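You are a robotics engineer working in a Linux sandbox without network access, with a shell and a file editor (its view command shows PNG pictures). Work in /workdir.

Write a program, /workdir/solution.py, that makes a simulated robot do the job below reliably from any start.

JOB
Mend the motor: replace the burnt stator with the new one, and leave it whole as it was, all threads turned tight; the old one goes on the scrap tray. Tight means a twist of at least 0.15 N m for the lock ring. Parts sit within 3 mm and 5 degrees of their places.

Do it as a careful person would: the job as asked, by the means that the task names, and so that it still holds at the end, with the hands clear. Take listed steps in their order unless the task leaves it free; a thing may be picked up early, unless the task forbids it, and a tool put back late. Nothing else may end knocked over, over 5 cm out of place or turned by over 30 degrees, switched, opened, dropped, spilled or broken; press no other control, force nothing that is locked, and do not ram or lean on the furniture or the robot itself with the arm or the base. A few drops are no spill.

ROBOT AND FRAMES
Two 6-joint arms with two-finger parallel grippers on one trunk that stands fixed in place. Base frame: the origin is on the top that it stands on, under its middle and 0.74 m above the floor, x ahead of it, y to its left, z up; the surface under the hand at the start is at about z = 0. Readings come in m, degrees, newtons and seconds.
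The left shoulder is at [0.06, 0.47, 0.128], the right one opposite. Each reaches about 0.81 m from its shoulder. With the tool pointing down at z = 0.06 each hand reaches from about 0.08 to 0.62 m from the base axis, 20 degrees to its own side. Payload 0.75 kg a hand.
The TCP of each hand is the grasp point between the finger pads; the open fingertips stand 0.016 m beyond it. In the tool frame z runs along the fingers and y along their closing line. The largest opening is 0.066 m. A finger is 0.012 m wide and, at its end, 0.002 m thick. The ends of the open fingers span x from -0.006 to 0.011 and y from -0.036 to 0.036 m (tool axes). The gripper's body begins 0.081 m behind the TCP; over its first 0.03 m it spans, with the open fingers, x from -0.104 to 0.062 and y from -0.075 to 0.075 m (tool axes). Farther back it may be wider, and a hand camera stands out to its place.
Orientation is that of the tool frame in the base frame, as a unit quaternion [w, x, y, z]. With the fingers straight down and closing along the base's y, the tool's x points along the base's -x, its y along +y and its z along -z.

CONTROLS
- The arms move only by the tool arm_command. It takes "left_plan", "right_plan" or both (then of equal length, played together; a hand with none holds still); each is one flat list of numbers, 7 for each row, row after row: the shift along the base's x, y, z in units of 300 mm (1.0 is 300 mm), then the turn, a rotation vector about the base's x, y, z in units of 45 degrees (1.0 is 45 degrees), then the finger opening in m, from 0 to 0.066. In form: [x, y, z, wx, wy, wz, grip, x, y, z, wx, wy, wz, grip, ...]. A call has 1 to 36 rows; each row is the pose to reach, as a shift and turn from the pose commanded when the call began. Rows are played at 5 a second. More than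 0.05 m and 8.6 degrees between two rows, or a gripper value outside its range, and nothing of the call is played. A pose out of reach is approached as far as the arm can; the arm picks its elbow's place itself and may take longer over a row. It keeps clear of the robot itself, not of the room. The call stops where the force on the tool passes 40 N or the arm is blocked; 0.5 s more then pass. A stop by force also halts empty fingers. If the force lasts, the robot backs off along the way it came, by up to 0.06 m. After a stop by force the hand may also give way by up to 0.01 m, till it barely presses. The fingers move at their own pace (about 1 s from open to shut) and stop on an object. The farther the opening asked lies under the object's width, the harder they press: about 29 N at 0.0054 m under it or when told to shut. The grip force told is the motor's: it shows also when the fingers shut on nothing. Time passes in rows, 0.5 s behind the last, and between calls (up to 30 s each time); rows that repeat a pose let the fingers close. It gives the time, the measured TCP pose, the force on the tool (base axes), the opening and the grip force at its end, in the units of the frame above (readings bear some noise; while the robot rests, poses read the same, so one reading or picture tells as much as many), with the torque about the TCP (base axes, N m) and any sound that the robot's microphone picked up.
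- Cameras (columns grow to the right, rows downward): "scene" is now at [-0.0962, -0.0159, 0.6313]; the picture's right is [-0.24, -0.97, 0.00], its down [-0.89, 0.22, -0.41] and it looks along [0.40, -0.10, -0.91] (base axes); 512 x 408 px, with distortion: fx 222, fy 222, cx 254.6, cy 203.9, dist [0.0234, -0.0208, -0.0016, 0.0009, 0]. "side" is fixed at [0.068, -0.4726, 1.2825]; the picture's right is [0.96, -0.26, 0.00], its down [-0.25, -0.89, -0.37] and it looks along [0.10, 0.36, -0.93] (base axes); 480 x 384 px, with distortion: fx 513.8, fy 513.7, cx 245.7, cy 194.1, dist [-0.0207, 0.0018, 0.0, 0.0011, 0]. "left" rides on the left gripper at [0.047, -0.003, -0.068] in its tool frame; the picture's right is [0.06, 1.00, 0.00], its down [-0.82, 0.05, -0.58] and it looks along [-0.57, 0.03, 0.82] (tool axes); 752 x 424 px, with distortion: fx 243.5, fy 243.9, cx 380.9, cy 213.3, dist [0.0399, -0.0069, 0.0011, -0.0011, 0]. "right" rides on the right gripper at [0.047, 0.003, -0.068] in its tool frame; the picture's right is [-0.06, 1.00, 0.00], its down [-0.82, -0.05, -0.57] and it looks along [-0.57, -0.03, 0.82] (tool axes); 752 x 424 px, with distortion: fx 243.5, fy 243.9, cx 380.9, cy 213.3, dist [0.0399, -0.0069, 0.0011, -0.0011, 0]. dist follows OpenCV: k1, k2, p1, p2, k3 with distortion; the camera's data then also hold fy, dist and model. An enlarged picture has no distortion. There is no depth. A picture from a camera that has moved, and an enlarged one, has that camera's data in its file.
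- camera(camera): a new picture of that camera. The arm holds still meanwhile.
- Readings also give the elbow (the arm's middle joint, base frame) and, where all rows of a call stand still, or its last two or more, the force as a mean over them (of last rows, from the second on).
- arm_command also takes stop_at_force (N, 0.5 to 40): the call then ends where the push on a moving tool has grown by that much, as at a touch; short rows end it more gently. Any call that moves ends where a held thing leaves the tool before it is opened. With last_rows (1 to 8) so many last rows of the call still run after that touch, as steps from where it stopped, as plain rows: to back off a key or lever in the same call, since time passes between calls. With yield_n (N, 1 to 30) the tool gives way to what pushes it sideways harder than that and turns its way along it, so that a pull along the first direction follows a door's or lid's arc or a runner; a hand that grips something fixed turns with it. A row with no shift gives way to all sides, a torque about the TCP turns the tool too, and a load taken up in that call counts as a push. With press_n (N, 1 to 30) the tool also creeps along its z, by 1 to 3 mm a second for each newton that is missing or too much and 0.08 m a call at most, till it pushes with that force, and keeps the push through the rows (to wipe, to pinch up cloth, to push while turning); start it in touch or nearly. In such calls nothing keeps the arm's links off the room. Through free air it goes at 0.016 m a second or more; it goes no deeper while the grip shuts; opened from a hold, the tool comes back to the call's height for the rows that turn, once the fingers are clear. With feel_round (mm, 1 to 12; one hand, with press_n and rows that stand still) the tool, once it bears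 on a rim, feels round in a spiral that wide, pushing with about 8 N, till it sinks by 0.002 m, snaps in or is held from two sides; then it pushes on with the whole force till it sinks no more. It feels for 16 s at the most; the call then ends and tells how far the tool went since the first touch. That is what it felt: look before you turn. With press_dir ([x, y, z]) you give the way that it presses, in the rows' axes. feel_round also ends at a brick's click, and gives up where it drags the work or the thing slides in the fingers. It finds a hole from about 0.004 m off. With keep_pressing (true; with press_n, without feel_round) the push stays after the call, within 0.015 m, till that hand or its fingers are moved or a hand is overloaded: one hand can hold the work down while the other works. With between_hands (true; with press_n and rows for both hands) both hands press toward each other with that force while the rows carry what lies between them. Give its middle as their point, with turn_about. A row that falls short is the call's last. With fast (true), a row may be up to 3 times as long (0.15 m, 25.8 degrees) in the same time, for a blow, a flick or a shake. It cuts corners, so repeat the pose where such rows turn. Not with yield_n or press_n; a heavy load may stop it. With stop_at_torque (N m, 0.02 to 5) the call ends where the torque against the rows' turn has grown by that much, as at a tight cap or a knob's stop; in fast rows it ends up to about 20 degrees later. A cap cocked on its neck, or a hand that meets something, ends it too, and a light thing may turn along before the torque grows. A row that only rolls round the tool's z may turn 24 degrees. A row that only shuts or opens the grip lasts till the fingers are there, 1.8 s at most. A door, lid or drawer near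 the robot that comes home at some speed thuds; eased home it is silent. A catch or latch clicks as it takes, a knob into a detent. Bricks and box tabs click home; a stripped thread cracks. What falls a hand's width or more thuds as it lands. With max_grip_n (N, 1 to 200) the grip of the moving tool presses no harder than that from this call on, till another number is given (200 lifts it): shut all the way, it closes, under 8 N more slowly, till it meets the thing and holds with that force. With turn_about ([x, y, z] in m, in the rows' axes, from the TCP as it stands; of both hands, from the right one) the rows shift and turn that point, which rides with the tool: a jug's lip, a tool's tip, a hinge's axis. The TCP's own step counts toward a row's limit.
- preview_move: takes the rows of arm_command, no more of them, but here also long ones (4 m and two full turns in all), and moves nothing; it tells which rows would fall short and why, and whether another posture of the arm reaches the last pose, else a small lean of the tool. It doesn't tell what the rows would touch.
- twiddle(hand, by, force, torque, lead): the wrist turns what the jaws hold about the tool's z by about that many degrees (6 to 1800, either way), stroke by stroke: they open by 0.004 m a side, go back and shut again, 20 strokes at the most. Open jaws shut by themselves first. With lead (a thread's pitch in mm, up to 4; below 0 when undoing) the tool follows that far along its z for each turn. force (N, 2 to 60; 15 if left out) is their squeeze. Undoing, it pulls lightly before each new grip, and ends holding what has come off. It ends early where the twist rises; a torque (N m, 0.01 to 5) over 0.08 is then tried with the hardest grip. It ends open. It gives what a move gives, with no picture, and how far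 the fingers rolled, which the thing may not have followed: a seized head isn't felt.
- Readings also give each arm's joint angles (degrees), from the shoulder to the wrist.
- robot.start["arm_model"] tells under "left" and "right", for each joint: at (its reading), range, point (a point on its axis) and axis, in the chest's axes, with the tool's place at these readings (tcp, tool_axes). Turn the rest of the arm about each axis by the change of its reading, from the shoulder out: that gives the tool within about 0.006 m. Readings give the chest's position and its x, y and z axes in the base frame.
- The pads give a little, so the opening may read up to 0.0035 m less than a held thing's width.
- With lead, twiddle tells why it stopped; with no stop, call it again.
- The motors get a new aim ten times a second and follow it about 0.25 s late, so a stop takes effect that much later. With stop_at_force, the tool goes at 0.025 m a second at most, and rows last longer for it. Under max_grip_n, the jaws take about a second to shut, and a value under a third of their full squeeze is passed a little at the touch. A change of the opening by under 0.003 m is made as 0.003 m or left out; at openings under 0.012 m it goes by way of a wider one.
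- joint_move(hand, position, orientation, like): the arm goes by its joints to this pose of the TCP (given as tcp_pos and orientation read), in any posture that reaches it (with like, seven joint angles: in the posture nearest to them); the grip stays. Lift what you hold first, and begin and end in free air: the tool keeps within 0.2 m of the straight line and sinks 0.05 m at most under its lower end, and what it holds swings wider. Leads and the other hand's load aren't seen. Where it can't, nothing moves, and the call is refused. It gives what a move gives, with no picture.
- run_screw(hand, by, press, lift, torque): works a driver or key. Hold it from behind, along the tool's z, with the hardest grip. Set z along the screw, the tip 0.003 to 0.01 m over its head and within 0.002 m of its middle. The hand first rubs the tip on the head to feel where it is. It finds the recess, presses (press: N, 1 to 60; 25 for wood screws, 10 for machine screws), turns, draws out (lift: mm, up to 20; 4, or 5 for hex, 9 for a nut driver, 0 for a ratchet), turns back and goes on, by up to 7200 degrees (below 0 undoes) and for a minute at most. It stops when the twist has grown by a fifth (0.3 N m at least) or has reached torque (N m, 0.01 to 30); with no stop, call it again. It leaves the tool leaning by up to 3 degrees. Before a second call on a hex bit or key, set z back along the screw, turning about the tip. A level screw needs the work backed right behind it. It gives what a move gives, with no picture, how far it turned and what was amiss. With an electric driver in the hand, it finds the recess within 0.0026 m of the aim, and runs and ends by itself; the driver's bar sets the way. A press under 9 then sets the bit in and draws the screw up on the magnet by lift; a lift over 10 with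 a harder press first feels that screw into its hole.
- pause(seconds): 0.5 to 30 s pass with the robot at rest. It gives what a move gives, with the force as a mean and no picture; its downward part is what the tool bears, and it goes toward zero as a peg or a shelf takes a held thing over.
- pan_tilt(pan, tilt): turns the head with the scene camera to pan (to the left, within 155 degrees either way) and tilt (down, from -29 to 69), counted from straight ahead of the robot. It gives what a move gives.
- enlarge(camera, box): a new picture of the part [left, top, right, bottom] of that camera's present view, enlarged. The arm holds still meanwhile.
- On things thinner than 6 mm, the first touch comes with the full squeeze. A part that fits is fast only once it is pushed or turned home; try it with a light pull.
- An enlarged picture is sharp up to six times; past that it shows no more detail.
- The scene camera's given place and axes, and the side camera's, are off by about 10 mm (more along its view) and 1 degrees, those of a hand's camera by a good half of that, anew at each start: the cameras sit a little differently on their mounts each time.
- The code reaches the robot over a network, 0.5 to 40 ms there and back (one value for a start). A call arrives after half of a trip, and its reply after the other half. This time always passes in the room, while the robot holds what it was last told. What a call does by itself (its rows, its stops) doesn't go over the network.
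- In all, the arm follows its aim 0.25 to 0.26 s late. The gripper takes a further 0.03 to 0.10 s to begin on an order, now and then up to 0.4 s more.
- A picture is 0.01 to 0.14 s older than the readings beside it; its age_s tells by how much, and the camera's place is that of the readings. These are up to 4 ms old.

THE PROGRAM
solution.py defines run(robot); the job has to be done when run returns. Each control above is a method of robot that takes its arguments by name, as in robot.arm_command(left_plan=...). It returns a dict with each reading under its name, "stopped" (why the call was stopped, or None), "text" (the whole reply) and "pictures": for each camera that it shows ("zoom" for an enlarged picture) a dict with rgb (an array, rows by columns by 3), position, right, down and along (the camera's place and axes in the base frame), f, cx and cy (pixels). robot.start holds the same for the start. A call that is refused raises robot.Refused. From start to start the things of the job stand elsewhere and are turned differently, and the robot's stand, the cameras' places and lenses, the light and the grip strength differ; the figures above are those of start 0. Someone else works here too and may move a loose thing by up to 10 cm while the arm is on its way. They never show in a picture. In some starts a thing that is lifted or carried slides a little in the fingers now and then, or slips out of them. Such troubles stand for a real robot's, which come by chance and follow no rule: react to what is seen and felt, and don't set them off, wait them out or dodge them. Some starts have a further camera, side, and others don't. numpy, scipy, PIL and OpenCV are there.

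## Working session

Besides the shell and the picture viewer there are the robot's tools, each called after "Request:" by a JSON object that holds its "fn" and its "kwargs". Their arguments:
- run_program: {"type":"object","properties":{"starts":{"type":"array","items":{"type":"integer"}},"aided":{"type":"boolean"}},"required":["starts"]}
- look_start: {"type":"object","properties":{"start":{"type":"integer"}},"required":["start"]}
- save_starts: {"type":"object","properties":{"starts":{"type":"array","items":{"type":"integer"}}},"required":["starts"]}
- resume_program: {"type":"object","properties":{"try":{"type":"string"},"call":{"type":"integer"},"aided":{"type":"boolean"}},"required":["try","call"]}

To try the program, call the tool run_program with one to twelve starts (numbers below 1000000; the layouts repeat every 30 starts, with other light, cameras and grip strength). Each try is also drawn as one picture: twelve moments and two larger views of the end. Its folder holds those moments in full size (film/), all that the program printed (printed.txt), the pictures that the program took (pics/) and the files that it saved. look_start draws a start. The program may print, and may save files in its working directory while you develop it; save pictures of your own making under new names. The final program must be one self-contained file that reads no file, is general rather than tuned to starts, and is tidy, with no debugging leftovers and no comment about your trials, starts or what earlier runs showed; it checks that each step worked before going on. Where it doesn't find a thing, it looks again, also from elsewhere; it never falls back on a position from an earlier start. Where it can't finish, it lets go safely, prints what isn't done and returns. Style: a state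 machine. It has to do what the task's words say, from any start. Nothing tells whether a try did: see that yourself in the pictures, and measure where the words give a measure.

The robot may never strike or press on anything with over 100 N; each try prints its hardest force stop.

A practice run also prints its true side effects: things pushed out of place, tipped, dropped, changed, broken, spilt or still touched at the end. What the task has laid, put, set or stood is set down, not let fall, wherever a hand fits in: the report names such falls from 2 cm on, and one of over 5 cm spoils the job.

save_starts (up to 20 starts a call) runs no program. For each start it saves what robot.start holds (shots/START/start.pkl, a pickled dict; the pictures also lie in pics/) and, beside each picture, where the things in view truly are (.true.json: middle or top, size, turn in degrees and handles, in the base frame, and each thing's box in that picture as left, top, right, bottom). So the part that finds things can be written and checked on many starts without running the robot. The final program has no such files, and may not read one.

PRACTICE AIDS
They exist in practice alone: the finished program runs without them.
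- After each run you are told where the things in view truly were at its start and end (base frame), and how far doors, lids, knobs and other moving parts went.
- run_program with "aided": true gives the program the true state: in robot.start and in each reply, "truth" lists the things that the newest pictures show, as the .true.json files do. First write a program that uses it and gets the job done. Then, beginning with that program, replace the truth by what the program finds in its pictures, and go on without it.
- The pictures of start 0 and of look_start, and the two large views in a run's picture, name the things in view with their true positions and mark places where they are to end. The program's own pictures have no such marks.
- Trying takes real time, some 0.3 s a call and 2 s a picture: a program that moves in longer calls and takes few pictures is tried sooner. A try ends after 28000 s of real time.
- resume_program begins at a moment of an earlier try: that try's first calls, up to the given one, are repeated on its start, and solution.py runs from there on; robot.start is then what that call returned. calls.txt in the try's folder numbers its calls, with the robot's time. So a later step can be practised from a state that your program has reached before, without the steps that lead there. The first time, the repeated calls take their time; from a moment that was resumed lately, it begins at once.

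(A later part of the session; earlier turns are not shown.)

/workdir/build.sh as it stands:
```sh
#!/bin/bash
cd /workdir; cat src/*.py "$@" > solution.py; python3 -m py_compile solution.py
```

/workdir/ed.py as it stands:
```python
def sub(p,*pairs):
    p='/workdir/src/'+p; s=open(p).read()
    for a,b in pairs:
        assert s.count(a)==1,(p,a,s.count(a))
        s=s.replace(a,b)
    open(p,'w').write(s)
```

```bash
cd /workdir && sed -n 1,384p src/g_things.py
```

```text
# ---------------------------------------------------------------- the things, each in its own frame with z up

TUBE_TOP = 0.0873
SLANT, ACROSS = 25, 60      # degrees between hand and part from which a grasp is a makeshift, and one of a lying part
CORNERS = 0.0723 * np.array([(1, 1), (-1, 1), (-1, -1), (1, -1)])


def cuboid(half, low, high):
    return np.array([(x, y, z) for x in (-half, half) for y in (-half, half) for z in (low, high)])


def square(eye, half, low, high, colour):
    """The silhouette of a flat square box."""
    edges = Edges()
    for k in range(4):
        out, across = toward(90 * k), 0.87 * half * toward(90 * k + 90)
        side_shows = eye @ out > half + 0.1 * eye[2] * (low > 0)
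        middle = half * out + EZ * (low if side_shows else high)
        edges += line(middle - across, middle + across, EZ if side_shows else -out, colour, 20)
    return edges


class Thing:
    """Something to be found in pictures and kept clear of."""

    name = ""
    period = 0              # degrees of turn after which its edges look the same; 0 if it is round
    mark = ("", 0.0, 0.0)   # colour, radius and height of the patch that it is searched by
    vivid = 0.06            # by how much that patch stands out, at the least
    sure = 0.6              # the share of agreeing edges that ends a search of the table without a second round
    detail = ()             # points round what is worth enlarging
    solids = ()             # what hides other things from a camera
    wires = ()              # lines of points, each with its radius, that do so too
    bulk = ()               # upright cylinders (x, y, radius, low, high) that the hands keep clear of

    def __init__(self):
        self.pose = None

    @property
    def place(self):
        return self.pose[:3, 3]

    @property
    def yaw(self):
        return 0.0 if self.pose is None else heading(self.pose[:3, 0])

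    def stances(self):
        """Poses about its origin to fit it from: as it is believed to stand, at each turn that looks different."""
        stance = np.eye(4) if self.pose is None else frame(self.pose[:3, :3])
        return [turn(EZ, yaw) @ stance for yaw in np.arange(-self.period / 2, self.period / 2 + 1, 9)[:10]]

    def edges(self, eye):
        raise NotImplementedError

    def model(self, eye):
        edges = self.edges(eye)
        return edges[~behind(eye, edges.points, self.solids)]


class Stand(Thing):
    name, period, mark, detail = "thrust stand", 90, ("blue", 0.086, 0.01), cuboid(0.11, 0, 0.06)
    solids = [(0, 0, 0.0235, 0.052, 0.054), (0, 0, 0.015, 0.055, 0.059), (0, 0, 0.0055, 0.059, 0.085)]
    wires = [([(x, y, 0.017), (x, y, 0.021)], 0.009) for x, y in CORNERS]
    bulk = [(0, 0, 0.092, 0, 0.016), (0, 0, 0.065, 0, 0.05), (0, 0, 0.025, 0, 0.06), (0, 0, 0.007, 0, TUBE_TOP),
            *[(x, y, 0.02, 0, 0.025) for x, y in CORNERS]]

    def edges(self, eye):
        edges = square(eye, 0.086, 0.0035, 0.0115, "blue")
        for corner in CORNERS:
            edges += outline(eye, 0.008, 0.013, 0.0242, "yellow", 24, corner)
        edges += outline(eye, 0.0248, 0.051, 0.055, "-blue", 48)
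        return edges + circle(0.0029, 0.0863, "dark", 16)


class ScrapTray(Thing):
    name, period, mark, detail = "scrap tray", 90, ("red", 0.06, 0.014), cuboid(0.09, 0, 0.03)
    vivid, floor = 0.5, 0.004
    solids = [((x, y, 0), (x + dx, y + dy, 0.027))
              for x, y, dx, dy in ((-0.059, -0.059, 0.118, 0.003), (-0.059, 0.056, 0.118, 0.003),
                                   (-0.059, -0.059, 0.003, 0.118), (0.056, -0.059, 0.003, 0.118))]
    bulk = [(0, 0, 0.055, 0, floor)] + [(*(0.058 * toward(side) + along * toward(side + 90))[:2], 0.007, 0, 0.028)
                                        for side in range(0, 360, 90) for along in np.arange(-0.058, 0.05, 0.0145)]

    def edges(self, eye):
        return square(eye, 0.06, 0.0, 0.028, "red")


class SparesTray(Thing):
    name, floor = "spares tray", 0.004
    bulk = [(0, 0, 0.055, 0, floor)] + [(*0.063 * toward(way)[:2], 0.013, 0, 0.013) for way in range(0, 360, 20)]


class Leaflet(Thing):
    """A stiff sheet that leans back from its origin, the middle of its foot."""

    name, half_width, length, up = "leaflet", 0.21, 0.297, np.array([0.454, 0.0, 0.891])
    solids = [((depth, -0.21, 0), (depth + 0.03, 0.21, 2 * depth)) for depth in np.arange(0.015, 0.14, 0.03)]
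    bulk = [(depth, y, 0.02, 0, min(0.27, 0.02 + 2 * depth))
            for y in np.linspace(-0.21, 0.21, 17) for depth in np.arange(0.005, 0.19, 0.02)]

    @classmethod
    def border(cls, beyond):
        """Points on a line that runs at some distance round the sheet."""
        half, shares = (cls.half_width + beyond) * EY, np.linspace(0, 1, 20)[:, None]
        foot, top = -beyond * (EX if beyond > 0 else cls.up), (cls.length + beyond) * cls.up
        corners = [foot - half, foot + half, top + half, top - half]
        return np.concatenate([a + shares * (b - a) for a, b in zip(corners, np.roll(corners, 1, 0))])


class Grasp(typing.NamedTuple):
    """A way to take a part: the hand's yaw and tilt to it, the fingertips' height on it, and its width there."""

    side: float
    tilt: float
    height: float
    width: float

    def tool(self, pose):
        """The tool's pose for a part that stands or lies at a pose."""
        past_axis = shift(0, 0, 0.005 * (abs(self.tilt) > ACROSS))
        return pose @ hand_pose(self.height * EZ, self.side, self.tilt) @ past_axis


class Part(Thing):
    """A part of the motor. Its origin is the middle of its underside."""

    seat = 0.0              # height of its origin on the stand
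    entry = TUBE_TOP        # the height from which down the stand guides it
    lift = 0.045            # how far it has to be raised from its seat to be taken away
    push = 6.0              # the most force that it needs to go home (N)
    snaps = False           # whether it is heard going home
    grip, width = 0.0, 0.0  # height of the fingertips on it, and its width there
    sides = range(0, 360, 15)       # the hand's yaws from which it is taken
    tilts = (0, 10, 15, 20)
    belly, repose = 0.0, 90         # when it lies on its side: the height at which it is taken, and its axis' lean
    lying_tilts, stoop = (85, 75, 65), 35   # the hand's angles to its axis then, and the hand's lean to stand it up
    proof = 0.6             # the share of its edges that has to agree with a pose that it may have fallen into
    perch_proof = 0.6       # the same for a pose in which it hangs on the tube's top
    sure = 0.77
    repeat = 15             # degrees of turn after which it fits the stand as before
    pattern = None          # colour, radii and height of the pattern that tells its turn

    def __init__(self):
        super().__init__()
        self.home_yaw, self.missed = 0.0, []    # its turn on the stand; tool poses at which taking it has failed

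    @property
    def top(self):
        return max(solid[4] for solid in self.bulk)

    @property
    def lies(self):
        return lean(self.pose) > 50

    @property
    def cocked(self):
        return lean(self.pose) > 10

    def grasp(self, side, tilt=0):
        height = self.belly if abs(tilt) > ACROSS else self.grip + 0.003 * (abs(tilt) > SLANT)
        return Grasp(side, tilt, height, self.width)

    def grasps(self):
        """The grasps that are fit to work with."""
        return [self.grasp(side, tilt) for tilt in self.tilts for side in self.sides]

    def lying_grasps(self):
        return [self.grasp(side, sign * tilt) for tilt in self.lying_tilts for side, sign in ((270, 1), (90, -1))]

    def makeshifts(self):
        """The grasps that serve only to fetch it from an awkward place, or to stand it up."""
        if self.lies:
            return self.lying_grasps()
        return [self.grasp(side, tilt) for tilt in (28, -28, 35, -35) for side in range(0, 360, 30)]

    def hold(self, side, tilt):
        """Its pose in the tool's frame when it is taken so; if it lay, once it is stood up."""
        return inv(self.grasp(side, np.clip(tilt, -self.stoop, self.stoop)).tool(np.eye(4)))

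    def perches(self):
        """Poses to fit it from when it hangs on the tube's top, about that."""
        hanging = shift(0, 0, self.entry - TUBE_TOP - 0.004) @ turn(EZ, self.yaw)
        return [hanging] + [turn(toward(way), tip) @ hanging for tip in (14, 28) for way in range(0, 360, 45)]

    def tumbles(self):
        """Poses to fit it from after a fall, about the point under its colour patch."""
        _, radius, height = self.mark
        return [turn(EZ, self.yaw)] + [shift(0, 0, radius) @ turn(EZ, yaw) @ turn(EX, tip) @ shift(0, 0, -height)
                                       for tip, step in ((35, 45), (self.repose, 20)) for yaw in range(0, 360, step)]


class Guard(Part):
    name, period, mark = "wire guard", 90, ("yellow", 0.012, 0.137)
    seat, entry, lift, push, snaps = 0.012, 0.0242, 0.125, 33.0, True
    grip, width, sides, repeat = 0.128, 0.024, (45, 135, 225, 315), 90
    detail = np.concatenate([cuboid(0.012, 0.125, 0.146), *[cuboid(0.01, -0.02, 0.03) + (x, y, 0) for x, y in CORNERS]])
    solids = [(0, 0, 0.016, 0.12, 0.124), (0, 0, 0.011, 0.126, 0.144)]
    hoops = ((0.1021, 0.0769), (0.1021, 0.0989), (0.07, 0.121), (0.04, 0.121))
    wires = ([([radius * toward(way) + z * EZ for way in range(0, 361, 15)], 0.0013) for radius, z in hoops]
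             + [([radius * toward(way) + z * EZ for radius, z in ((0, 0.121), (0.08, 0.121), (0.102, 0.099))], 0.0013)
                for way in range(0, 360, 45)]
             + [([(x, y, 0), (x, y, 0.077)], 0.0025) for x, y in CORNERS] + [([0.131 * EZ, 0.139 * EZ], 0.013)])
    bulk = [(0, 0, 0.104, 0.075, 0.123), (0, 0, 0.016, 0.119, 0.146), *[(x, y, 0.003, 0, 0.1) for x, y in CORNERS]]

    def tumbles(self):
        knob = shift(0, 0, self.mark[2])
        return [knob @ turn(toward(way), tip) @ turn(EZ, yaw) @ inv(knob)
                for tip in (8, 18) for way in range(0, 360, 45) for yaw in range(0, self.period, 10)]

    def edges(self, eye):
        edges = outline(eye, 0.012, 0.1248, 0.1453, "yellow", 48, bevel=0.001)
        for radius, z in self.hoops:
            edges += wire(circle(radius, z, "wire", 48), 0.0013)
        for k in range(8):
            out, across = toward(45 * k), toward(45 * k + 90)
            edges += wire(line(0.02 * out + 0.121 * EZ, 0.08 * out + 0.121 * EZ, across, "wire", 10), 0.0013)
            if k % 2:
                edges += wire(line(0.1022 * out + 0.006 * EZ, 0.1022 * out + 0.07 * EZ, across, "wire", 20), 0.0025)
        return edges


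class Rotor(Part):
    name, mark, detail = "rotor", ("teal", 0.0188, 0.018), cuboid(0.025, -0.005, 0.055)
    seat, entry, push, snaps = 0.06, 0.0797, 33.0, True
    grip, width, sides, tilts, repeat = 0.0445, 0.018, (90, 270), (0, -8, 8), 180
    belly, repose, lying_tilts, stoop = 0.051, 111, (73,), 55
    pattern = ("orange", np.linspace(0.025, 0.08, 12), 0.039)
    solids = [(0, 0, 0.0175, 0.001, 0.028), (0, 0, 0.008, 0.03, 0.052),
              ((-0.087, -0.009, 0.036), (0.087, 0.009, 0.042))]
    bulk = [(0, 0, 0.019, 0, 0.044), (0, 0, 0.01, 0, 0.054),
            *[(x, 0, 0.011, 0.034, 0.044) for x in np.arange(-0.08, 0.081, 0.016)]]

    def makeshifts(self):
        by_bell = [Grasp(side + roll, sign * tilt, 0.014, 0.0376)
                   for side, sign in ((270, 1), (90, -1)) for roll in (0, -20, 20) for tilt in (72, 85, 98, 111)]
        return super().makeshifts() + (by_bell if self.lies else [])

    def edges(self, eye):
        shoulder = 0.0302 if np.hypot(*eye[:2]) > 1.5 * eye[2] else 0.0292
        return (outline(eye, 0.0188, 0.0, shoulder, "teal", 64, bevel=0.001)
                + outline(eye, 0.009, 0.043, 0.0534, "any", 32, bevel=0.001))


class Ring(Part):
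    name, mark, detail = "lock ring", ("yellow", 0.012, 0.006), cuboid(0.02, -0.005, 0.015)
    seat, lift, push = 0.0772, 0.03, 4.0
    grip, width, tilts, belly = 0.0025, 0.024, (0,), 0.0044
    vivid, proof, perch_proof = 0.16, 0.74, 0.85
    thread_start, pitch = 0.0801, 0.001
    solids = [(0, 0, 0.0108, 0.0005, 0.008)]
    bulk = [(0, 0, 0.012, 0, 0.009)]

    def edges(self, eye):
        edges, bore_shows = outline(eye, 0.0119, 0.0, 0.0088, "yellow", 56), unit(eye)[2] > 0.3
        return edges + circle(0.0061, 0.0088, "any", 24) if bore_shows else edges


class NewStator(Part):
    name, mark, detail = "new stator", ("coil", 0.0153, 0.01), cuboid(0.024, -0.005, 0.02)
    seat = 0.0622
    grip, width, repeat, belly, sure = 0.005, 0.0305, 30, 0.0075, 0.65
    pattern = ("copper", np.linspace(0.0105, 0.0125, 4), 0.0142)
    solids = [(0, 0, 0.0135, 0.002, 0.0125)]
    bulk = [(0, 0, 0.016, 0, 0.015)]

    def edges(self, eye):
        face = 0.015 * (eye[2] > 0.0075)
        return (outline(eye, 0.0153, 0.0017, 0.0133, "green", 72)
                + circle(0.00835, face, "green", 36) + circle(0.0063, face, "any", 24))


class OldStator(NewStator):
    name, mark, pattern = "burnt stator", ("soot", 0.0153, 0.008), None
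    sure, proof, perch_proof = 0.8, 0.8, 0.38

    def edges(self, eye):
        return outline(eye, 0.0153, 0.0017, 0.0133, "dark", 72)


# ---------------------------------------------------------------- finding things in pictures

def hidden_by(poses, stencil):
    """A test of which points lie in the stencil, or behind some things at their poses; all in a camera's frame."""
    for thing, T in poses.items():
        for points, radius in thing.wires:
            stencil.stroke(apply(T, points), radius)

    def hidden(points):
        flat = points.reshape(-1, 3)
        out = stencil(flat)
        for thing, T in poses.items():
            out |= behind(inv(T)[:3, 3], apply(inv(T), flat), thing.solids)
        return out.reshape(points.shape[:-1])

    return hidden


def sweep(view, camera, thing, centre, span, covered=None):
    """Places on the level of centre, within span of it, where a picture shows the thing's colour patch; best first."""
    colour, radius, height = thing.mark
    image = np.maximum(view.map(colour), np.median(view.map(colour)))
    step = np.clip(radius / 3, 0.004, 0.012)
    grid = np.stack(np.meshgrid(*[np.arange(-s, s + 1e-6, step) for s in span], [height], indexing="ij"), -1)[:, :, 0]
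    means = []
    for spots in (circle(0.45 * radius, 0, "", 7) + circle(0.8 * radius, 0, "", 13), circle(1.65 * radius, 0, "", 16)):
        points = apply(inv(camera), (centre + grid)[:, :, None] + spots.points)
        pixels = view.project(points)
        valid = view.inside(pixels) & (points[..., 2] > 0.02) & (True if covered is None else ~covered(points))
        means.append(((view.sample(image, pixels) * valid).sum(2) / np.maximum(valid.sum(2), 1), valid.mean(2)))
    score = (means[0][0] - means[1][0]) * np.minimum(1, 2 * np.minimum(means[0][1], means[1][1])) ** 2
    peaks = (score == ndimage.maximum_filter(score, int(2 * radius / step) + 1)) & (score > thing.vivid)
    return (centre + grid[peaks] - height * EZ)[np.argsort(-score[peaks])]


def align(views, camera, thing, place, stances, slack, covered=None):
    """The best fit of a thing that is near a place in about one of some stances."""
    distance = np.linalg.norm(place - camera[:3, 3])
    reach = 1000 * np.clip(0.3 * thing.mark[1], 0.005, 0.009) / distance
    tries = []
    for stance in stances:
        guess = inv(camera) @ shift(*place) @ stance
        for scale in (0.94, 1.0, 1.06):
            scaled = shift(*((scale - 1) * apply(guess, thing.mark[2] * EZ))) @ guess
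            pose, score = best_shift(views[-1], thing.model, scaled, 0.7 * thing.mark[1] / distance, covered)
            rough = refine(views[-1:], thing.model, pose, slack, [reach, reach / 2], covered, guess)
            tries.append((rough.merit() + score, rough.pose, guess))
    return max((refine(views, thing.model, pose, slack, [reach, reach / 2, reach / 4, 4], covered, guess)
                for _, pose, guess in sorted(tries, key=lambda t: -t[0])[:3]), key=Fit.merit)


def pattern_turn(view, part, T, covered=None):
    """By how many degrees a part's pattern is turned from its x axis; None if it can't be made out."""
    (colour, radii, height), period = part.pattern, part.repeat
    points = apply(T, [circle(radius, height, "", 360).points for radius in radii])
    pixels = view.project(points)
    valid = view.inside(pixels) & (True if covered is None else ~covered(points))
    values = view.sample(view.map(colour), pixels) * valid
    folded = values.reshape(-1, period).sum(0) / np.maximum(valid.reshape(-1, period).sum(0), len(radii) / 2)
    if folded.max() - folded.min() < 0.04:
        return None
    weight = np.maximum(folded - (0.65 * folded.max() + 0.35 * folded.min()), 0)
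    return np.angle((weight * np.exp(2j * np.pi * (np.arange(period) + 0.5) / period)).sum()) * period / (2 * np.pi)


def survey_maps(view, camera, known):
    """Which pixels show marks or edges, not plain surface, and which show the known solids."""
    colours = cv2.GaussianBlur(view.rgb, (0, 0), 1.0)
    contrast = cv2.morphologyEx(colours, cv2.MORPH_GRADIENT, np.ones((3, 3), np.uint8)).max(2)
    busy = (contrast / (colours.mean(2) + 25) > 0.075).astype(np.float32)
    masked = np.zeros_like(busy)
    for x, y, radius, low, high in known:
        rims = np.concatenate([circle(radius + 0.02, z, "", 16, (x, y)).points for z in (low, high + 0.005)])
        cv2.fillConvexPoly(masked, cv2.convexHull(view.project(apply(inv(camera), rims)).astype(np.int32)), 1)
    return busy * (1 - masked), masked


def table_outline(view, camera, known):
    """Where the plain table ends, along rays that fan out from under the camera."""
    ways = np.array([toward(way) for way in range(-80, 81)])
    points = camera[:3, 3] * (1, 1, 0) + ways[:, None] * np.arange(0.25, 0.95, 0.004)[:, None]
    met = view.sample(survey_maps(view, camera, known)[0], view.project(apply(inv(camera), points))) > 0.5
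    met[:, -1] = True
    return points[np.arange(len(ways)), ndimage.median_filter(met.argmax(1), 5)]


def find_leaflet(view, camera, known):
    """The pose at which the leaflet's sheet best covers a printed area with plain surroundings, or None."""
    busy, masked = survey_maps(view, camera, known)
    printed = cv2.morphologyEx(busy, cv2.MORPH_CLOSE, cv2.getStructuringElement(cv2.MORPH_ELLIPSE, (21, 21)))
    printed = cv2.GaussianBlur(cv2.morphologyEx(printed, cv2.MORPH_OPEN, np.ones((7, 7), np.uint8)), (0, 0), 2)
    places = np.stack(np.meshgrid(np.arange(0.25, 0.65, 0.01), np.arange(-0.3, 0.3, 0.01), [0]), -1).reshape(-1, 1, 3)
    found = (0.0, None)
    for yaw in range(-24, 25, 3):
        means = []
        for beyond in (-0.02, 0.02):
            pixels = view.project(apply(inv(camera), places + apply(turn(EZ, yaw), Leaflet.border(beyond))))
            shows = (1 - view.sample(masked, pixels)) * view.inside(pixels)
            means.append((view.sample(printed, pixels) * shows).sum(1) / (shows.sum(1) + 3))
        score = means[0] - means[1]
        if score.max() > found[0]:
            found = (score.max(), shift(*places[score.argmax(), 0]) @ turn(EZ, yaw))
    return found[1]
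```

```bash
cd /workdir && cat src/i_sight.py; sed -n 40,75p src/b_view.py
```

```text
# ---------------------------------------------------------------- keeping the room up to date from pictures

GOOD = 0.55     # the share of a model's edges that has to agree with a picture
CLEAR = 0.7     # the share from which no other pose is tried
SURE = 0.77     # the share from which no other place is tried


class Lost(Trouble):
    def __init__(self, thing, how="isn't seen where it was expected"):
        super().__init__(f"the {thing.name} {how}")
        self.thing = thing


class Sight:
    def __init__(self, room):
        self.room = room

    def hidden(self, eye, thing, pose=None):
        """What hides a thing from an eye. With the pose in which it sees the stand, all that is on that goes along."""
        room = self.room
        poses = {other: inv(eye.camera()) @ other.pose for other in room.things(thing) if other.solids}
        if pose is not None:
            poses |= {part: pose @ inv(room.stand.pose) @ part.pose for part in filter(room.on_stand, room.parts)}
        return hidden_by(poses, eye.cover())

    def note(self, eye, views, thing, fit):
        """Takes a fit as a thing's pose."""
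        room, pose = self.room, eye.camera() @ fit.pose
        if lean(pose) < 5 or thing not in room.parts:
            pose = upright(pose)
        elif lean(pose) > 50:
            pose = levelled(pose)
        pose[2, 3] *= thing in room.parts
        if thing is room.stand:
            room.move_stand(pose)
        thing.pose = pose
        if thing in room.parts:
            if room.on_stand(thing) and not thing.cocked:
                room.centre(thing)
            self.note_turn(eye, views, thing)

    def note_turn(self, eye, views, part):
        """Takes a part's turn from its pattern, as the sharpest picture that holds all of it shows it."""
        if part.pattern and not part.lies:
            T, hidden = inv(eye.camera()) @ part.pose, self.hidden(eye, part)
            rim = apply(T, circle(part.pattern[1][-1], part.pattern[2], "").points)
            view = views[-1] if views[-1].inside(views[-1].project(rim)).mean() > 0.8 else views[0]
            part.pose = part.pose @ turn(EZ, pattern_turn(view, part, T, hidden) or 0)

    def search(self, eye, view, thing, centre, span, tries=4, least=GOOD):
        """Looks for a thing within span of a place, first where nothing else is known. Gives its fit, or None."""
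        camera, hidden = eye.camera(), self.hidden(eye, thing)
        places = sweep(view, camera, thing, centre, span, hidden)
        places = places[np.hypot(*places[:, :2].T) > 0.07][:25]
        taken = behind(camera[:3, 3], places + thing.mark[2] * EZ, self.room.obstacles(thing, robot=False))
        slack = [0.02, 0.02, 0.01 if isinstance(eye, Arm) or thing.period else 0.003, 1.5, 1.5, 10]
        found = []
        for place in places[np.argsort(taken, kind="stable")][:tries]:
            views = eye.closer(view, apply(inv(camera), place + thing.detail))
            fit = align(views, camera, thing, place, thing.stances(), slack, hidden)
            if fit.share() < CLEAR and thing in self.room.parts and isinstance(eye, Arm):
                fallen = align(views, camera, thing, place, thing.tumbles(), [0.02, 0.02, 0.02, 15, 15, 15], hidden)
                if fallen.share() > max(fit.share() + 0.1, thing.proof) and fallen.least_share() > 0.33:
                    fit = fallen
            if fit.share() > least and self.credible(camera, thing, fit):
                found.append((-fit.share(), views, fit))
                if fit.share() > SURE:
                    break
        if not found:
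            return None
        _, views, fit = best(found)
        self.note(eye, views, thing, fit)
        return fit

    def credible(self, camera, thing, fit):
        """Whether enough of a thing is in sight at a fit's pose and, if it is a part, all of it is above the table."""
        if thing not in self.room.parts:
            return fit.shown > 0.3
        points = apply(camera @ fit.pose, thing.edges(inv(fit.pose)[:3, 3]).points)
        return fit.shown > 0.45 and points[:, 2].min() > -0.01

    def locate(self, arm, part, views=None, least=GOOD):
        """Measures the pose of a part that is about where it is believed to be. Tells whether it is there."""
        camera, hidden = arm.camera(), self.hidden(arm, part)
        guess, slack = inv(camera) @ part.pose, [0.01, 0.01, 0.005, 1, 1, 5]
        views = views or arm.closer(arm.look(), apply(guess, part.detail))
        fit = refine(views, part.model, guess, slack, [20, 12, 8, 5, 4], hidden)
        if fit.share() < CLEAR:
            fit = max(fit, align(views, camera, part, part.place, part.stances(), slack, hidden), key=Fit.share)
        there = fit.share() > least and fit.shown > 0.45 and np.linalg.norm((fit.pose - guess)[:3, 3]) < 0.03
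        if there:
            self.note(arm, views, part, fit)
        return there

    def seated(self, arm, part, views, least=GOOD):
        """Tells whether a part is on the stand, and measures its pose there."""
        there = self.tube_covered(arm, views[-1]) if part is self.room.old else self.locate(arm, part, views, least)
        return there and self.room.on_stand(part)

    def perched(self, arm, part, views):
        """Tells whether a part hangs on the top of the stand's tube, and measures its pose there."""
        top = apply(self.room.stand.pose, TUBE_TOP * EZ)
        fit = align(views, arm.camera(), part, top, part.perches(), [0.003] * 3 + [10] * 3, self.hidden(arm, part))
        there = fit.share() > part.perch_proof
        if there:
            self.note(arm, views, part, fit)
        return there and self.room.on_stand(part)

    def tube_covered(self, arm, view):
        """Whether something dark hides the middle of the stand's bright tube, as the burnt stator does."""
        T = inv(arm.camera()) @ self.room.stand.pose
        front = 0.0055 * unit(inv(T)[:3, 3] * (1, 1, 0))
        pixels = view.project(apply(T, front + np.array([0.069, 0.07, 0.071, 0.081, 0.082, 0.083])[:, None] * EZ))
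        middle, top = -view.sample(view.map("dark"), pixels).reshape(2, 3).mean(1)
        return middle < 0.79 * top

    def fingers(self, arm):
        """Fits the fingers in the hand's camera, which tells how that sits on the hand."""
        views = arm.closer(arm.look(), apply(arm.tool_in_camera, finger_edges(arm.opening).points))
        return find_fingers(views, arm.tool_in_camera, arm.opening)

    def stand(self, arm, detail=None):
        """Measures the hand's pose against the stand, and the held part's in the hand. Gives the pictures."""
        stand, view = self.room.stand, arm.look()
        if arm.held:
            self.hold(arm, [view])
        guess, slack = inv(arm.camera()) @ stand.pose, [0.005] * 3 + [1.0] * 3
        fit = refine([view], stand.model, guess, slack, [30, 20, 12, 8, 5], self.hidden(arm, stand))
        if fit.share() < CLEAR or not arm.anchored:
            other = self.stand_near(arm, view, guess)
            fit = other if other.share() > fit.share() + 0.1 * arm.anchored else fit
        if fit.share() < GOOD:
            raise Lost(stand)
        views = [view] if detail is None else arm.closer(view, apply(fit.pose @ inv(stand.pose), detail))
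        fit = refine(views, stand.model, fit.pose, slack, [8, 5, 4], self.hidden(arm, stand, fit.pose))
        if arm.held and not self.hold(arm, views):
            raise Trouble(f"the {arm.held.name} isn't made out in the fingers")
        if arm.anchored and np.linalg.norm((fit.pose - guess)[:3, 3]) > 0.015:
            if fit.share() < CLEAR:
                raise Lost(stand)
            self.note(arm, views, stand, fit)
        arm.anchor(stand.pose @ inv(fit.pose) @ arm.tool_in_camera)
        return views

    def stand_near(self, arm, view, guess):
        """The best fit of the stand within some centimetres and degrees of a guess."""
        stand, place, tries, fits = self.room.stand, guess[:3, 3], [], []
        for roll, scale in itertools.product((-5, 0, 5), (0.92, 1, 1.08)):
            pose = shift(*scale * place) @ turn(unit(place), roll) @ frame(guess[:3, :3])
            tries.append(best_shift(view, stand.model, pose, 0.2, self.hidden(arm, stand, pose)))
        for pose, _ in sorted(tries, key=lambda t: -t[1])[:3]:
            for reaches in ([40, 25], [25, 15], [15, 8, 5]):
                hidden = self.hidden(arm, stand, pose)
                fit = refine([view], stand.model, pose, [0.03] * 3 + [5] * 3, reaches, hidden, guess)
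                pose = fit.pose
            fits.append(fit)
        return max(fits, key=Fit.share)

    def hold(self, arm, views=None):
        """Measures how the held part sits in the fingers. Tells whether it was made out."""
        part, guess, cover = arm.held, arm.tool_in_camera @ arm.hold, arm.cover()
        views = views or arm.closer(arm.look(), apply(guess, part.detail))
        fit = max((refine(views, part.model, guess, [0.002] * 3 + [2] * 3, reaches, cover)
                   for reaches in ([8, 5, 4], [20, 12, 8, 5, 4])), key=Fit.share)
        if fit.share() < SURE:
            other = self.slipped(arm, views, guess, cover)
            fit = other if other.share() > fit.share() + 0.03 else fit
        if fit.share() > GOOD:
            arm.hold = inv(arm.tool_in_camera) @ fit.pose
            arm.carry()
        return fit.share() > GOOD

    def slipped(self, arm, views, guess, cover):
        """The best fit of a held part that may have slid along its axis and swung between the fingers."""
        part, hinge = arm.held, arm.tool_in_camera[:3, 1]

        def body(eye):
            edges = part.model(eye)
            return edges[edges.colour != "wire"]

        def fit_from(pose, model):
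            start = best_shift(views[0], model, pose, 0.08, cover)[0]
            return refine(views, model, start, [0.005] * 3 + [3, 3, 8], [30, 20, 12, 8, 5, 4], cover, pose)

        slid = max((fit_from(guess @ shift(0, 0, slide * MM), body) for slide in range(-15, 16, 5)), key=Fit.share)
        gripped = frame(guess[:3, :3]) @ shift(0, 0, -part.grip)
        return max((fit_from(shift(*apply(pose, part.grip * EZ)) @ turn(hinge, swing) @ gripped, part.model)
                    for pose in (guess, slid.pose) for swing in (0, -4, 4, -8, 8, -13, 13, -20, 20)), key=Fit.share)
        return ((pixels[..., 0] > margin) & (pixels[..., 0] < self.width - 1 - margin)
                & (pixels[..., 1] > margin) & (pixels[..., 1] < self.height - 1 - margin))

    def map(self, name):
        """How strongly each pixel has a colour, roughly independent of brightness."""
        if name not in self.maps:
            r, g, b = np.moveaxis(cv2.GaussianBlur(self.rgb, (0, 0), 0.7), -1, 0)
            level = (r + g + b) / 3 + 25
            self.maps[name] = {
                "any": lambda: 2 * np.sqrt(np.stack([r, g, b], -1) / 255 + 0.02),
                "yellow": lambda: (np.minimum(r, 1.3 * g) - b) / level,
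                "blue": lambda: (b - r) / level - 0.5 * np.sqrt(level / 255),
                "teal": lambda: (np.minimum(g, 1.25 * b) - r) / level,
                "green": lambda: (g - r) / level,
                "orange": lambda: np.clip(np.minimum(r - g, 1.5 * (g - b)) / level, 0, 0.5),
                "copper": lambda: np.sqrt(r / 60),
                "coil": lambda: (np.minimum(np.maximum(r, g), 1.5 * g) - b) / level,
                "red": lambda: (r - 1.5 * g) / level,
                "dark": lambda: -np.sqrt(np.maximum(np.maximum(r, g), b) / 255) * 1.5,
                "soot": lambda: self.map("dark") - 1.2 * np.ptp([r, g, b], axis=0) / level,
            }[name]().astype(np.float32)
        return self.maps[name]

    def sample(self, image, pixels):
        flat = np.asarray(pixels, np.float32).reshape(-1, 2)
        rows = np.resize(flat, (len(flat) // 1024 + 1, 1024, 2))
        out = cv2.remap(image, rows, None, cv2.INTER_LINEAR, borderMode=cv2.BORDER_REPLICATE)
        return out.reshape(-1, *image.shape[2:])[:len(flat)].reshape(pixels.shape[:-1] + image.shape[2:])


class Stencil:
    """Directions in which a camera's view is blocked. Called with points of its frame, it tells which lie there."""

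    SCALE, SIZE = 400, 1600

    def __init__(self):
```

```bash
cd /workdir && cat src/j_job.py
```

```text
# ---------------------------------------------------------------- what the hands can do

HOVER = 0.05
WHOLE_TABLE = np.array([0.3, 0.0, 0.0]), (0.36, 0.6)


class Worker:
    def __init__(self, robot):
        self.robot, self.head = robot, Head(robot)
        self.arms = self.left, self.right = Arm(robot, "left"), Arm(robot, "right")
        self.room = Room([arm.chain.shoulder for arm in self.arms])
        self.sight, self.busy = Sight(self.room), set(self.arms)

    def travel(self, arm, goal):
        """Goes straight up, over whatever is in the way, and straight down to a goal. The other arm makes room."""
        for other in self.busy - {arm}:
            self.rest(other)
        self.busy.add(arm)
        self.fly(arm, goal)

    def fly(self, arm, goal):
        way = self.room.way(arm, arm.pose(), goal, arm.held, arm.hold)[1]
        for leg in ([arm.pose(), way[0]], way, [way[-1], goal]):
            if np.abs(leg[-1] - leg[0]).max() > 0.002:
                arm.follow([pose for a, b in zip(leg, leg[1:]) for pose in arm.line(a, b, 0.025)])

    def rest(self, arm):
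        """Takes a hand to straight ahead of its shoulder, where it is out of the way and hides nothing."""
        if arm in self.busy:
            place = arm.chain.shoulder * (1, 1, 0) + (0.31, 0, max(0.25, arm.tip()[2] * (not arm.anchored)))
            level = turn(EZ, -yaw_of(arm.pose())) @ frame(arm.pose()[:3, :3]) if arm.held else DOWN
            self.fly(arm, shift(*place) @ level @ shift(*-TIP))
            self.busy.remove(arm)

    def nearer_arm(self, place):
        return min(self.arms, key=lambda arm: np.linalg.norm(place - arm.chain.shoulder))

    def view_pose(self, arm, place, height, aback=0.0):
        """A pose from which the hand's camera sees a place, as near over it as the arm reaches with ease."""
        way = heading(place - arm.chain.shoulder)
        poses = [hand_pose(place * (1, 1, 0) + height * EZ + ahead * EX - back * toward(way), way, tilt)
                 for ahead in (0, 0.04, 0.08, 0.12)
                 for back in aback + np.array([0, 0.04, 0.08, 0.12, 0.16, -0.04, -0.08]) for tilt in (0, 10, 20)]
        return max(poses, key=lambda pose: min(arm.reach(pose), 0.02))

    def overview(self, pan=0):
        for arm in self.arms:
            self.rest(arm)
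        self.robot.pan_tilt(pan=pan, tilt=58)
        return self.head.look()

    def find(self, thing):
        """Searches for a thing: where it last was, with the head, then all over the table with the hands' cameras."""
        if thing.pose is not None and self.back_on_stand(thing):
            return
        last = WHOLE_TABLE[0] if thing.pose is None else thing.place * (1, 1, 0)
        for least in (thing.sure, GOOD):
            if any(self.scan(thing, place, least) for place in self.likely_places(thing, last)):
                return
        raise Trouble(f"the {thing.name} isn't seen anywhere")

    def likely_places(self, thing, last):
        yield last
        for pan in (0, 20, -20):
            if self.sight.search(self.head, self.overview(pan), thing, *WHOLE_TABLE):
                yield thing.place
        places = [np.array([x, y, 0.0]) for y in (0.0, 0.2, 0.42, -0.2, -0.42) for x in (0.15, 0.33) if x > abs(y) / 2]
        yield from sorted(places, key=lambda place: np.linalg.norm(place - last))

    def scan(self, thing, place, least):
        """Looks for a thing on the table round a place, with the nearer hand's camera. Tells whether it is there."""
        arm = self.nearer_arm(place)
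        if self.room.stand.pose is not None and thing is not self.room.stand:
            self.anchor(arm)
        self.travel(arm, self.view_pose(arm, place, 0.2, 0.04))
        return bool(self.sight.search(arm, arm.look(), thing, place * (1, 1, 0), (0.2, 0.2), least=least))

    def back_on_stand(self, part):
        """Looks whether a part that was lost over the stand has fallen onto it."""
        room, arm = self.room, self.nearer_arm(part.place)
        if part not in room.parts or np.hypot(*(part.place - room.stand.place)[:2]) > 0.15:
            return False
        seat = shift(*room.seat(part)[:3, 3]) @ turn(EZ, part.yaw)
        self.anchor(arm)
        self.travel(arm, self.view_pose(arm, room.stand.place, part.seat + part.grip + HOVER))
        views = self.sight.stand(arm, apply(seat, part.detail))
        lost, part.pose = part.pose, seat
        if not (self.sight.seated(arm, part, views, part.proof) or self.sight.perched(arm, part, views)):
            part.pose = lost
        return part.pose is not lost

    def calibrate(self, arm):
        """Measures how a hand's camera sits, turning the hand till the fingers stand out against the table."""
        self.rest(arm)
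        self.busy.add(arm)
        fits, place = [], arm.tip()
        for yaw in (60, 100, 20):
            arm.move(hand_pose(place, -np.sign(place[1]) * yaw))
            fits.append(self.sight.fingers(arm))
            if fits[-1].share() > 0.9:
                break
        fit = max(fits, key=Fit.share)
        if fit.share() < 0.7:
            raise Trouble(f"the {arm.name} camera doesn't make out its fingers")
        arm.tool_in_camera = fit.pose

    def anchor(self, arm):
        """Calibrates an arm on the stand before its first work."""
        if not arm.anchored:
            self.travel(arm, self.view_pose(arm, self.room.stand.place, 0.21, 0.04))
            self.sight.stand(arm)

    def examine(self, arm, part):
        """Measures where a part is from close by. Tells whether it was seen."""
        if not self.room.on_stand(part):
            return self.sight.locate(arm, part)
        return self.sight.seated(arm, part, self.sight.stand(arm, apply(part.pose, part.detail)))

    def holder(self, part):
        return next((arm for arm in self.arms if arm.held is part), None)

    def take(self, part, then=None):
        """Grips a part where it is now, and pulls it clear if that is on the stand. Gives the arm that has it."""
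        for _ in range(4):
            arm = self.holder(part)
            sure = not arm or self.sight.hold(arm)
            if not arm:
                arm = self.room.best_arm(self.arms, part, then)
                self.grip(arm, part, self.approach(arm, part, then))
            if self.room.on_stand(part):
                arm.move(raised(arm.pose(), part.entry + 0.008 - part.place[2]), 0.004)
            slant = lean(DOWN @ arm.hold)
            if slant < SLANT and sure:
                return arm
            (self.put_by if slant < 45 else self.lay_clear if arm.span > part.width else self.stand_up)(arm)
        raise Trouble(f"the {part.name} can't be taken squarely")

    def approach(self, arm, part, then=None):
        """Brings the open hand over a part, following it if it has been moved. Gives the grasp to take it by."""
        self.anchor(arm)
        arm.set_grip(OPEN)
        for _ in range(4):
            grasp = self.room.best_grasp(arm, part, then)[1]
            planned = grasp.tool(part.pose)
            self.travel(arm, planned @ shift(0, 0, -HOVER))
            if self.room.on_stand(part):
                self.sight.note_turn(arm, self.sight.stand(arm), part)
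            elif not (lean(part.pose) > 5 and self.sight.locate(arm, part)
                      or self.sight.search(arm, arm.look(), part, part.place, (0.13, 0.13), 2)):
                part.missed.append(planned)
                raise Lost(part)
            change = difference(grasp.tool(part.pose), planned)
            if np.linalg.norm(change[:3]) < 0.02 and np.linalg.norm(change[3:]) < np.radians(16):
                return grasp
        raise Trouble(f"the {part.name} doesn't stay in one place")

    def grip(self, arm, part, grasp):
        """From over a part: looks once more, brings the fingers round it and shuts them."""
        arm.span = grasp.width
        arm.set_grip(arm.span + SPARE)
        arm.move(raised(grasp.tool(part.pose), part.top - part.grip + 0.008), 0.015)
        yaw, loose = part.yaw, not self.room.on_stand(part)
        part.missed += [grasp.tool(part.pose)] * loose
        if not self.examine(arm, part) and (loose or part is self.room.ring):
            raise Lost(part)
        all_round = part.repeat <= 30 and not part.lies
        target = grasp.tool(part.pose @ turn(EZ, (yaw - part.yaw) * all_round))
        arm.move(target, 0.008)
        arm.settle(target, height=0.0015, tries=9)
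        if np.linalg.norm(arm.miss(target)[:3]) > 0.004:
            raise Trouble(f"the fingers don't get round the {part.name}")
        arm.set_grip(0.0)
        if not arm.holds():
            raise Lost(part, f"isn't between the fingers, which shut to {arm.opening / MM:.0f} mm")
        arm.held, arm.hold, part.missed = part, inv(arm.pose()) @ part.pose, []

    def release(self, arm, height):
        """Opens the fingers a little and draws the hand up."""
        part, arm.held = arm.held, None
        part.pose = raised(upright(part.pose @ shift(0, 0, part.grip)), -part.grip)
        arm.set_grip(arm.span + SPARE)
        arm.move(raised(arm.pose(), height), 0.008)

    def lower(self, arm):
        """Lowers the held part till something bears it, and lets go."""
        part = arm.held
        if not arm.feel(-1, 3.0, part.place[2] + 0.025):
            raise Trouble(f"nothing bears the {part.name} where it was to stand")
        arm.relax()
        self.release(arm, part.top - part.grip + 0.015)

    def set_down(self, arm, pose):
        """From over a pose: sets the held part down there and checks that it stands."""
        part = arm.held
        self.sight.hold(arm)
        arm.move(raised(pose, 0.012) @ inv(arm.hold), 0.01)
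        self.lower(arm)
        if not self.sight.locate(arm, part):
            raise Lost(part)

    def free_place(self, arm, hold, stance=np.eye(4)):
        pose = self.room.parking(arm, arm.held, hold, stance)[1]
        if pose is None:
            raise Trouble(f"there is no room on the table for the {arm.held.name}")
        return pose

    def put_by(self, arm):
        pose = self.free_place(arm, arm.hold)
        self.room.shunned.append(pose[:3, 3])
        self.travel(arm, raised(pose, MARGIN) @ inv(arm.hold))
        self.set_down(arm, pose)
        self.room.shunned.pop()

    def stand_up(self, arm):
        """Sets a part that was taken lying down with a leaning hand, so that it tips onto its underside."""
        hold = arm.held.hold(90, -90 * np.sign(arm.hold[0, 2]))
        self.leave(arm, self.free_place(arm, hold), hold)

    def lay_clear(self, arm):
        """Lays the rotor, taken lying by its bell, where there is room to take it by its nut."""
        stance = shift(0, 0, 0.029) @ turn(EX, arm.held.repose)
        self.leave(arm, self.free_place(arm, arm.hold, stance), arm.hold)

    def leave(self, arm, pose, hold):
        part = arm.held
        self.travel(arm, raised(pose, MARGIN) @ inv(hold))
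        self.lower(arm)
        part.pose = pose

    def put_on_tray(self, arm):
        tray = self.room.scrap
        for _ in range(4):
            place = tray.place
            self.travel(arm, self.view_pose(arm, place, 0.13, 0.03))
            if not self.sight.search(arm, arm.look(), tray, place, (0.13, 0.13), 2):
                raise Lost(tray)
            if np.linalg.norm(tray.place - place) < 0.025:
                pose = self.room.best_drop(arm, arm.held, arm.hold)[1]
                self.travel(arm, raised(pose, HOVER + 0.01) @ inv(arm.hold))
                return self.set_down(arm, pose)
        raise Trouble("the scrap tray doesn't stay in one place")

    def mount(self, arm):
        """Puts the held part on the stand, pushes it as far as it goes and lets go."""
        part, stand = arm.held, self.room.stand
        seat = inv(stand.pose) @ self.room.best_seat(arm, part, arm.hold)[1]

        def at(height):
            return raised(stand.pose @ seat, height - part.seat) @ inv(arm.hold)

        def look():
            detail = np.concatenate([apply(pose, part.detail) for pose in (part.pose, stand.pose @ seat)])
            self.sight.stand(arm, detail)

        for _ in range(3):
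            self.travel(arm, at(part.seat + part.lift))
            look()
            if np.hypot(*(part.place - stand.place)[:2]) < 0.015:
                break
        arm.move(at(part.seat + part.lift))
        for _ in range(4):
            arm.move(at(part.entry + 0.01), 0.01)
            look()
            arm.settle(at(part.entry + 0.007), arm.hold[:3, 3], within=0.001, height=0.003, tries=3)
            look()
            if self.enter(arm, at(part.entry)):
                break
            arm.move(raised(arm.pose(), 0.008), 0.004)
        else:
            raise Trouble(f"the {part.name} doesn't find its way onto the stand")
        arm.feel(-1, part.push, part.entry - part.seat + 0.05)
        arm.relax()
        if not arm.snapped and np.hypot(*(arm.tip() - stand.place)[:2]) > 0.008:
            raise Trouble(f"the {part.name} has slipped off the stand's axis")
        self.release(arm, part.top - part.grip + 0.012)
        self.room.centre(part)
        if part.snaps and not arm.snapped:
            raise Trouble(f"the {part.name} wasn't heard to snap home")

    def enter(self, arm, target):
        """Lowers the held part past the stand's entry, steering it all the way. Tells whether it went in."""
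        part, blocked = arm.held, 0
        for _ in range(24):
            miss = arm.miss(target, arm.hold[:3, 3])
            if miss[2] > 0.004:
                return True
            height, drop = part.place[2], blocked % 2 == 0 and np.hypot(*miss[:2]) < 0.0008 + 0.3 * max(-miss[2], 0)
            arm.steer(target, arm.hold[:3, 3], 0.002 * drop)
            blocked = blocked + 1 if height - part.place[2] < 0.0005 and (drop or blocked % 2) else 0
            if blocked > 8:
                break
        return False

    def check_seat(self, arm, part, height):
        """Looks whether a part sits on the stand, no higher than it should."""
        if not (self.room.on_stand(part) and self.examine(arm, part)):
            raise Lost(part)
        if part.place[2] > height + 0.0013:
            raise Trouble(f"the {part.name} sits {(part.place[2] - height) / MM:.1f} mm too high")

    def on_thread(self, ring):
        return self.room.on_stand(ring) and not ring.cocked and not self.holder(ring)

    def grip_ring(self, arm, roll):
        """Takes a fresh grip on the ring on the stand, with the wrist rolled for a stroke."""
        ring = self.room.ring
        self.grip(arm, ring, ring.grasp(heading(ring.place - arm.chain.shoulder) + roll - ring.yaw))

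    def twist(self, arm, start, angles, lean_on):
        """Turns the hand from its pose at the grip about the thread, following the pitch and leaning along it."""
        axis = shift(*self.room.stand.place)
        way = arm.solve([axis @ turn(EZ, angle) @ inv(axis) @ raised(start, Ring.pitch * angle / 360 + lean_on)
                         for angle in angles])
        arm.play(way, onward=True)
        return np.hypot(*(arm.held.place - self.room.stand.place)[:2])

    def unscrew(self, arm):
        """Turns the ring, stroke by stroke, till a light pull lifts it off."""
        ring = self.room.ring
        self.approach(arm, ring)
        for _ in range(8):
            self.grip_ring(arm, -150)
            start, last = arm.pose(), ring.place[2] > ring.thread_start - 0.001
            for angles in np.split(np.arange(7.5, 301, 7.5), 4):
                if self.twist(arm, start, angles, 0.001) > 0.004:
                    break
            if last:
                arm.feel(1, 5.0, 0.008)
            if ring.place[2] > ring.thread_start + 0.003:
                return
            self.release(arm, 0.008)
        raise Trouble("the lock ring doesn't come off its thread")

    def screw_tight(self, arm):
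        """Runs the ring down and goes on till the twist, less the wrist's own friction, is well above tight."""
        ring = self.room.ring
        self.approach(arm, ring)
        start, readings = arm.pose(), []
        for step in range(1, 6):
            arm.play(arm.solve([start @ turn(EZ, 3 * step)]) * 2, onward=step > 1)
            readings.append(arm.torque[2])
        friction, twists = np.mean(readings[1:]), [0.0, 0.0]
        for _ in range(9):
            self.grip_ring(arm, 150)
            start, angle, slow = arm.pose(), 0, 0
            while angle < 300 and slow < 16 and sorted(twists)[-2] < 0.24:
                step = 3 if slow else 10
                off = self.twist(arm, start, [-angle - step / 2, -angle - step], -0.0015)
                angle += step
                twists.append(arm.torque[2] - friction)
                slow = slow + 1 if max(twists[-7 if slow else -1:]) > 0.13 else 0
                if off > 0.0035:
                    break
            self.release(arm, 0.008)
            if sorted(twists)[-2] >= 0.24 or sum(twist > 0.19 for twist in twists) >= 8:
                return
        raise Trouble(f"the lock ring took a twist of only {sorted(twists)[-2]:.2f} N m")


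# ---------------------------------------------------------------- the job, as a state machine

class State(enum.Enum):
    SURVEY = "find the things"
    GUARD_OFF = "take the guard off"
    ROTOR_OFF = "pull the rotor off"
    RING_OFF = "unscrew the lock ring"
    SCRAP_STATOR = "put the burnt stator on the scrap tray"
    FIT_STATOR = "fit the new stator"
    RING_ON = "put the lock ring on"
    TIGHTEN = "turn the lock ring tight"
    ROTOR_ON = "push the rotor on"
    GUARD_ON = "push the guard on"
    WITHDRAW = "take the hands away"
    RECOVER = "get back to a safe pose"
    LET_GO = "let go"
    END = "end"


STEPS = list(State)[:list(State).index(State.RECOVER)]
FOLLOWING = {**dict(zip(STEPS, STEPS[1:])), State.WITHDRAW: State.END, State.LET_GO: State.END}
ATTEMPTS = 8


class Job(Worker):
    """Each state has the method of its name, which starts from wherever things are and checks its own result."""

    def __init__(self, robot):
        super().__init__(robot)
        self.state = self.step = State.SURVEY
        self.trouble, self.attempts = None, 0

    def advance(self):
        """Carries out the present state and goes over to the next."""
        try:
            getattr(self, self.state.name.lower())()
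        except (Trouble, ValueError, self.robot.Refused) as trouble:
            print(f"Trying to {self.state.value}: {trouble}.")
            self.trouble, self.attempts = trouble, self.attempts + 1
            self.state = State.RECOVER if self.attempts < ATTEMPTS else self.abandon()
        else:
            if self.state is self.step:
                self.step, self.attempts = FOLLOWING[self.step], 0
            self.state = self.step

    def abandon(self):
        """Gives up the present step and those after it. Gives the state to go on in."""
        if self.step is State.LET_GO:
            return State.END
        print("Not done: " + "; ".join(step.value for step in STEPS[STEPS.index(self.step):]) + ".")
        self.step, self.attempts = State.LET_GO, 0
        return State.RECOVER

    def survey(self):
        room, head = self.room, self.head
        for arm in self.arms:
            self.calibrate(arm)
        view = self.overview()
        fit = self.sight.search(head, view, room.stand, *WHOLE_TABLE)
        if fit:
            head.error = inv(head.told) @ room.stand.pose @ inv(fit.pose)
        else:
            self.find(room.stand)
            view = self.overview()
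        for part in (room.guard, room.rotor, room.ring, room.old):
            part.pose = room.seat(part)
        self.sight.note_turn(head, [view], room.rotor)
        room.rotor.home_yaw = room.rotor.yaw - room.stand.yaw
        for thing in (room.scrap, room.new):
            if not self.sight.search(head, view, thing, *WHOLE_TABLE):
                self.find(thing)
                view = self.overview()
            room.leaflet.pose = find_leaflet(view, head.camera(), room.obstacles(room.leaflet, robot=False))
        room.spares.pose = shift(*room.new.place * (1, 1, 0))
        room.table = table_outline(view, head.camera(), room.obstacles(room.leaflet, robot=False))

    def guard_off(self):
        self.put_by(self.take(self.room.guard))

    def rotor_off(self):
        self.put_by(self.take(self.room.rotor))

    def ring_off(self):
        ring = self.room.ring
        if self.on_thread(ring):
            self.unscrew(self.nearer_arm(ring.place))
        self.put_by(self.take(ring))

    def scrap_stator(self):
        self.put_on_tray(self.take(self.room.old, self.room.best_drop))

    def refit(self, part, height):
        arm = self.take(part, self.room.best_seat)
        self.mount(arm)
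        self.check_seat(arm, part, height)

    def fit_stator(self):
        self.refit(self.room.new, NewStator.seat)

    def ring_on(self):
        self.refit(self.room.ring, Ring.thread_start)

    def tighten(self):
        if not self.on_thread(self.room.ring):
            self.ring_on()
        arm = self.nearer_arm(self.room.stand.place)
        self.screw_tight(arm)
        self.check_seat(arm, self.room.ring, Ring.seat)

    def rotor_on(self):
        self.refit(self.room.rotor, Rotor.seat)

    def guard_on(self):
        self.refit(self.room.guard, Guard.seat)

    def withdraw(self):
        for arm in self.arms:
            self.rest(arm)

    def recover(self):
        """Frees the hands from what they may be caught on, and finds again what was lost."""
        lost = [self.trouble.thing] if isinstance(self.trouble, Lost) else []
        for arm in self.busy:
            arm.read(self.robot.pause(seconds=1.0))
            part = arm.held
            if part and not arm.holds():
                arm.held, part.pose = None, upright(raised(part.pose, -part.place[2]))
                lost.append(part)
            if arm.held and self.room.on_stand(part):
                arm.relax()
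                self.release(arm, 0.03)
            else:
                if not arm.held:
                    arm.set_grip(min(OPEN, max(arm.opening + 0.012, 0.035)))
                arm.move(raised(arm.pose(), 0.03 * (arm.tip()[2] < 0.2)), 0.01)
                if not arm.held:
                    arm.set_grip(OPEN)
        if self.step is not State.LET_GO:
            for thing in lost:
                self.find(thing)

    def let_go(self):
        """Sets down what the hands hold: at a free place or, if that keeps failing, right where it is."""
        for arm in self.arms:
            if arm.held:
                (self.put_by if self.attempts < ATTEMPTS / 2 else self.lower)(arm)
        self.withdraw()


def run(robot):
    job = Job(robot)
    while job.state is not State.END:
        job.advance()
```

```bash
cd /workdir && cat > t_e.py <<'EOF'
from ed import sub
sub('g_things.py',("    sure, proof, perch_proof = 0.8, 0.8, 0.38\n","    vivid, sure, proof, perch_proof = 0.14, 0.8, 0.8, 0.38\n"))
EOF
python3 t_e.py && awk 'length>120' src/*.py; rm -rf old/v12; cp -r src old/v12 && ./build.sh && cp solution.py old/final_v12.py && md5sum solution.py && wc -l solution.py && grep -n "truth\|open(\|pickle\|import " solution.py; sed -n 1,30p solution.py; python3 -m pyflakes solution.py 2>&1 | head; ls runs | tail -3
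```

```text
ff9f594080f01d195ca68b3bf0165098  solution.py
2084 solution.py
7:import enum
8:import itertools
9:import typing
11:import cv2
12:import numpy as np
13:from scipy import ndimage
14:from scipy.spatial.transform import Rotation
"""Mends the motor on the thrust stand: the burnt stator goes on the scrap tray, the new one into its place.

Things are found by fitting models of their edges to pictures. The arms' readings are too coarse to assemble by, so a
hand is measured against the stand with its own camera whenever it works there. The state machine is the class Job.
"""

import enum
import itertools
import typing

import cv2
import numpy as np
from scipy import ndimage
from scipy.spatial.transform import Rotation

MM = 0.001
EX, EY, EZ = np.eye(3)


# ---------------------------------------------------------------- geometry

def rot(vector):
    return Rotation.from_rotvec(vector).as_matrix()


def rotvec(matrix):
    return Rotation.from_matrix(matrix[:3, :3]).as_rotvec()


def frame(rotation=None, origin=(0, 0, 0)):
python3.13: No module named pyflakes
079_start9025
079_start9027
079_start9029
```

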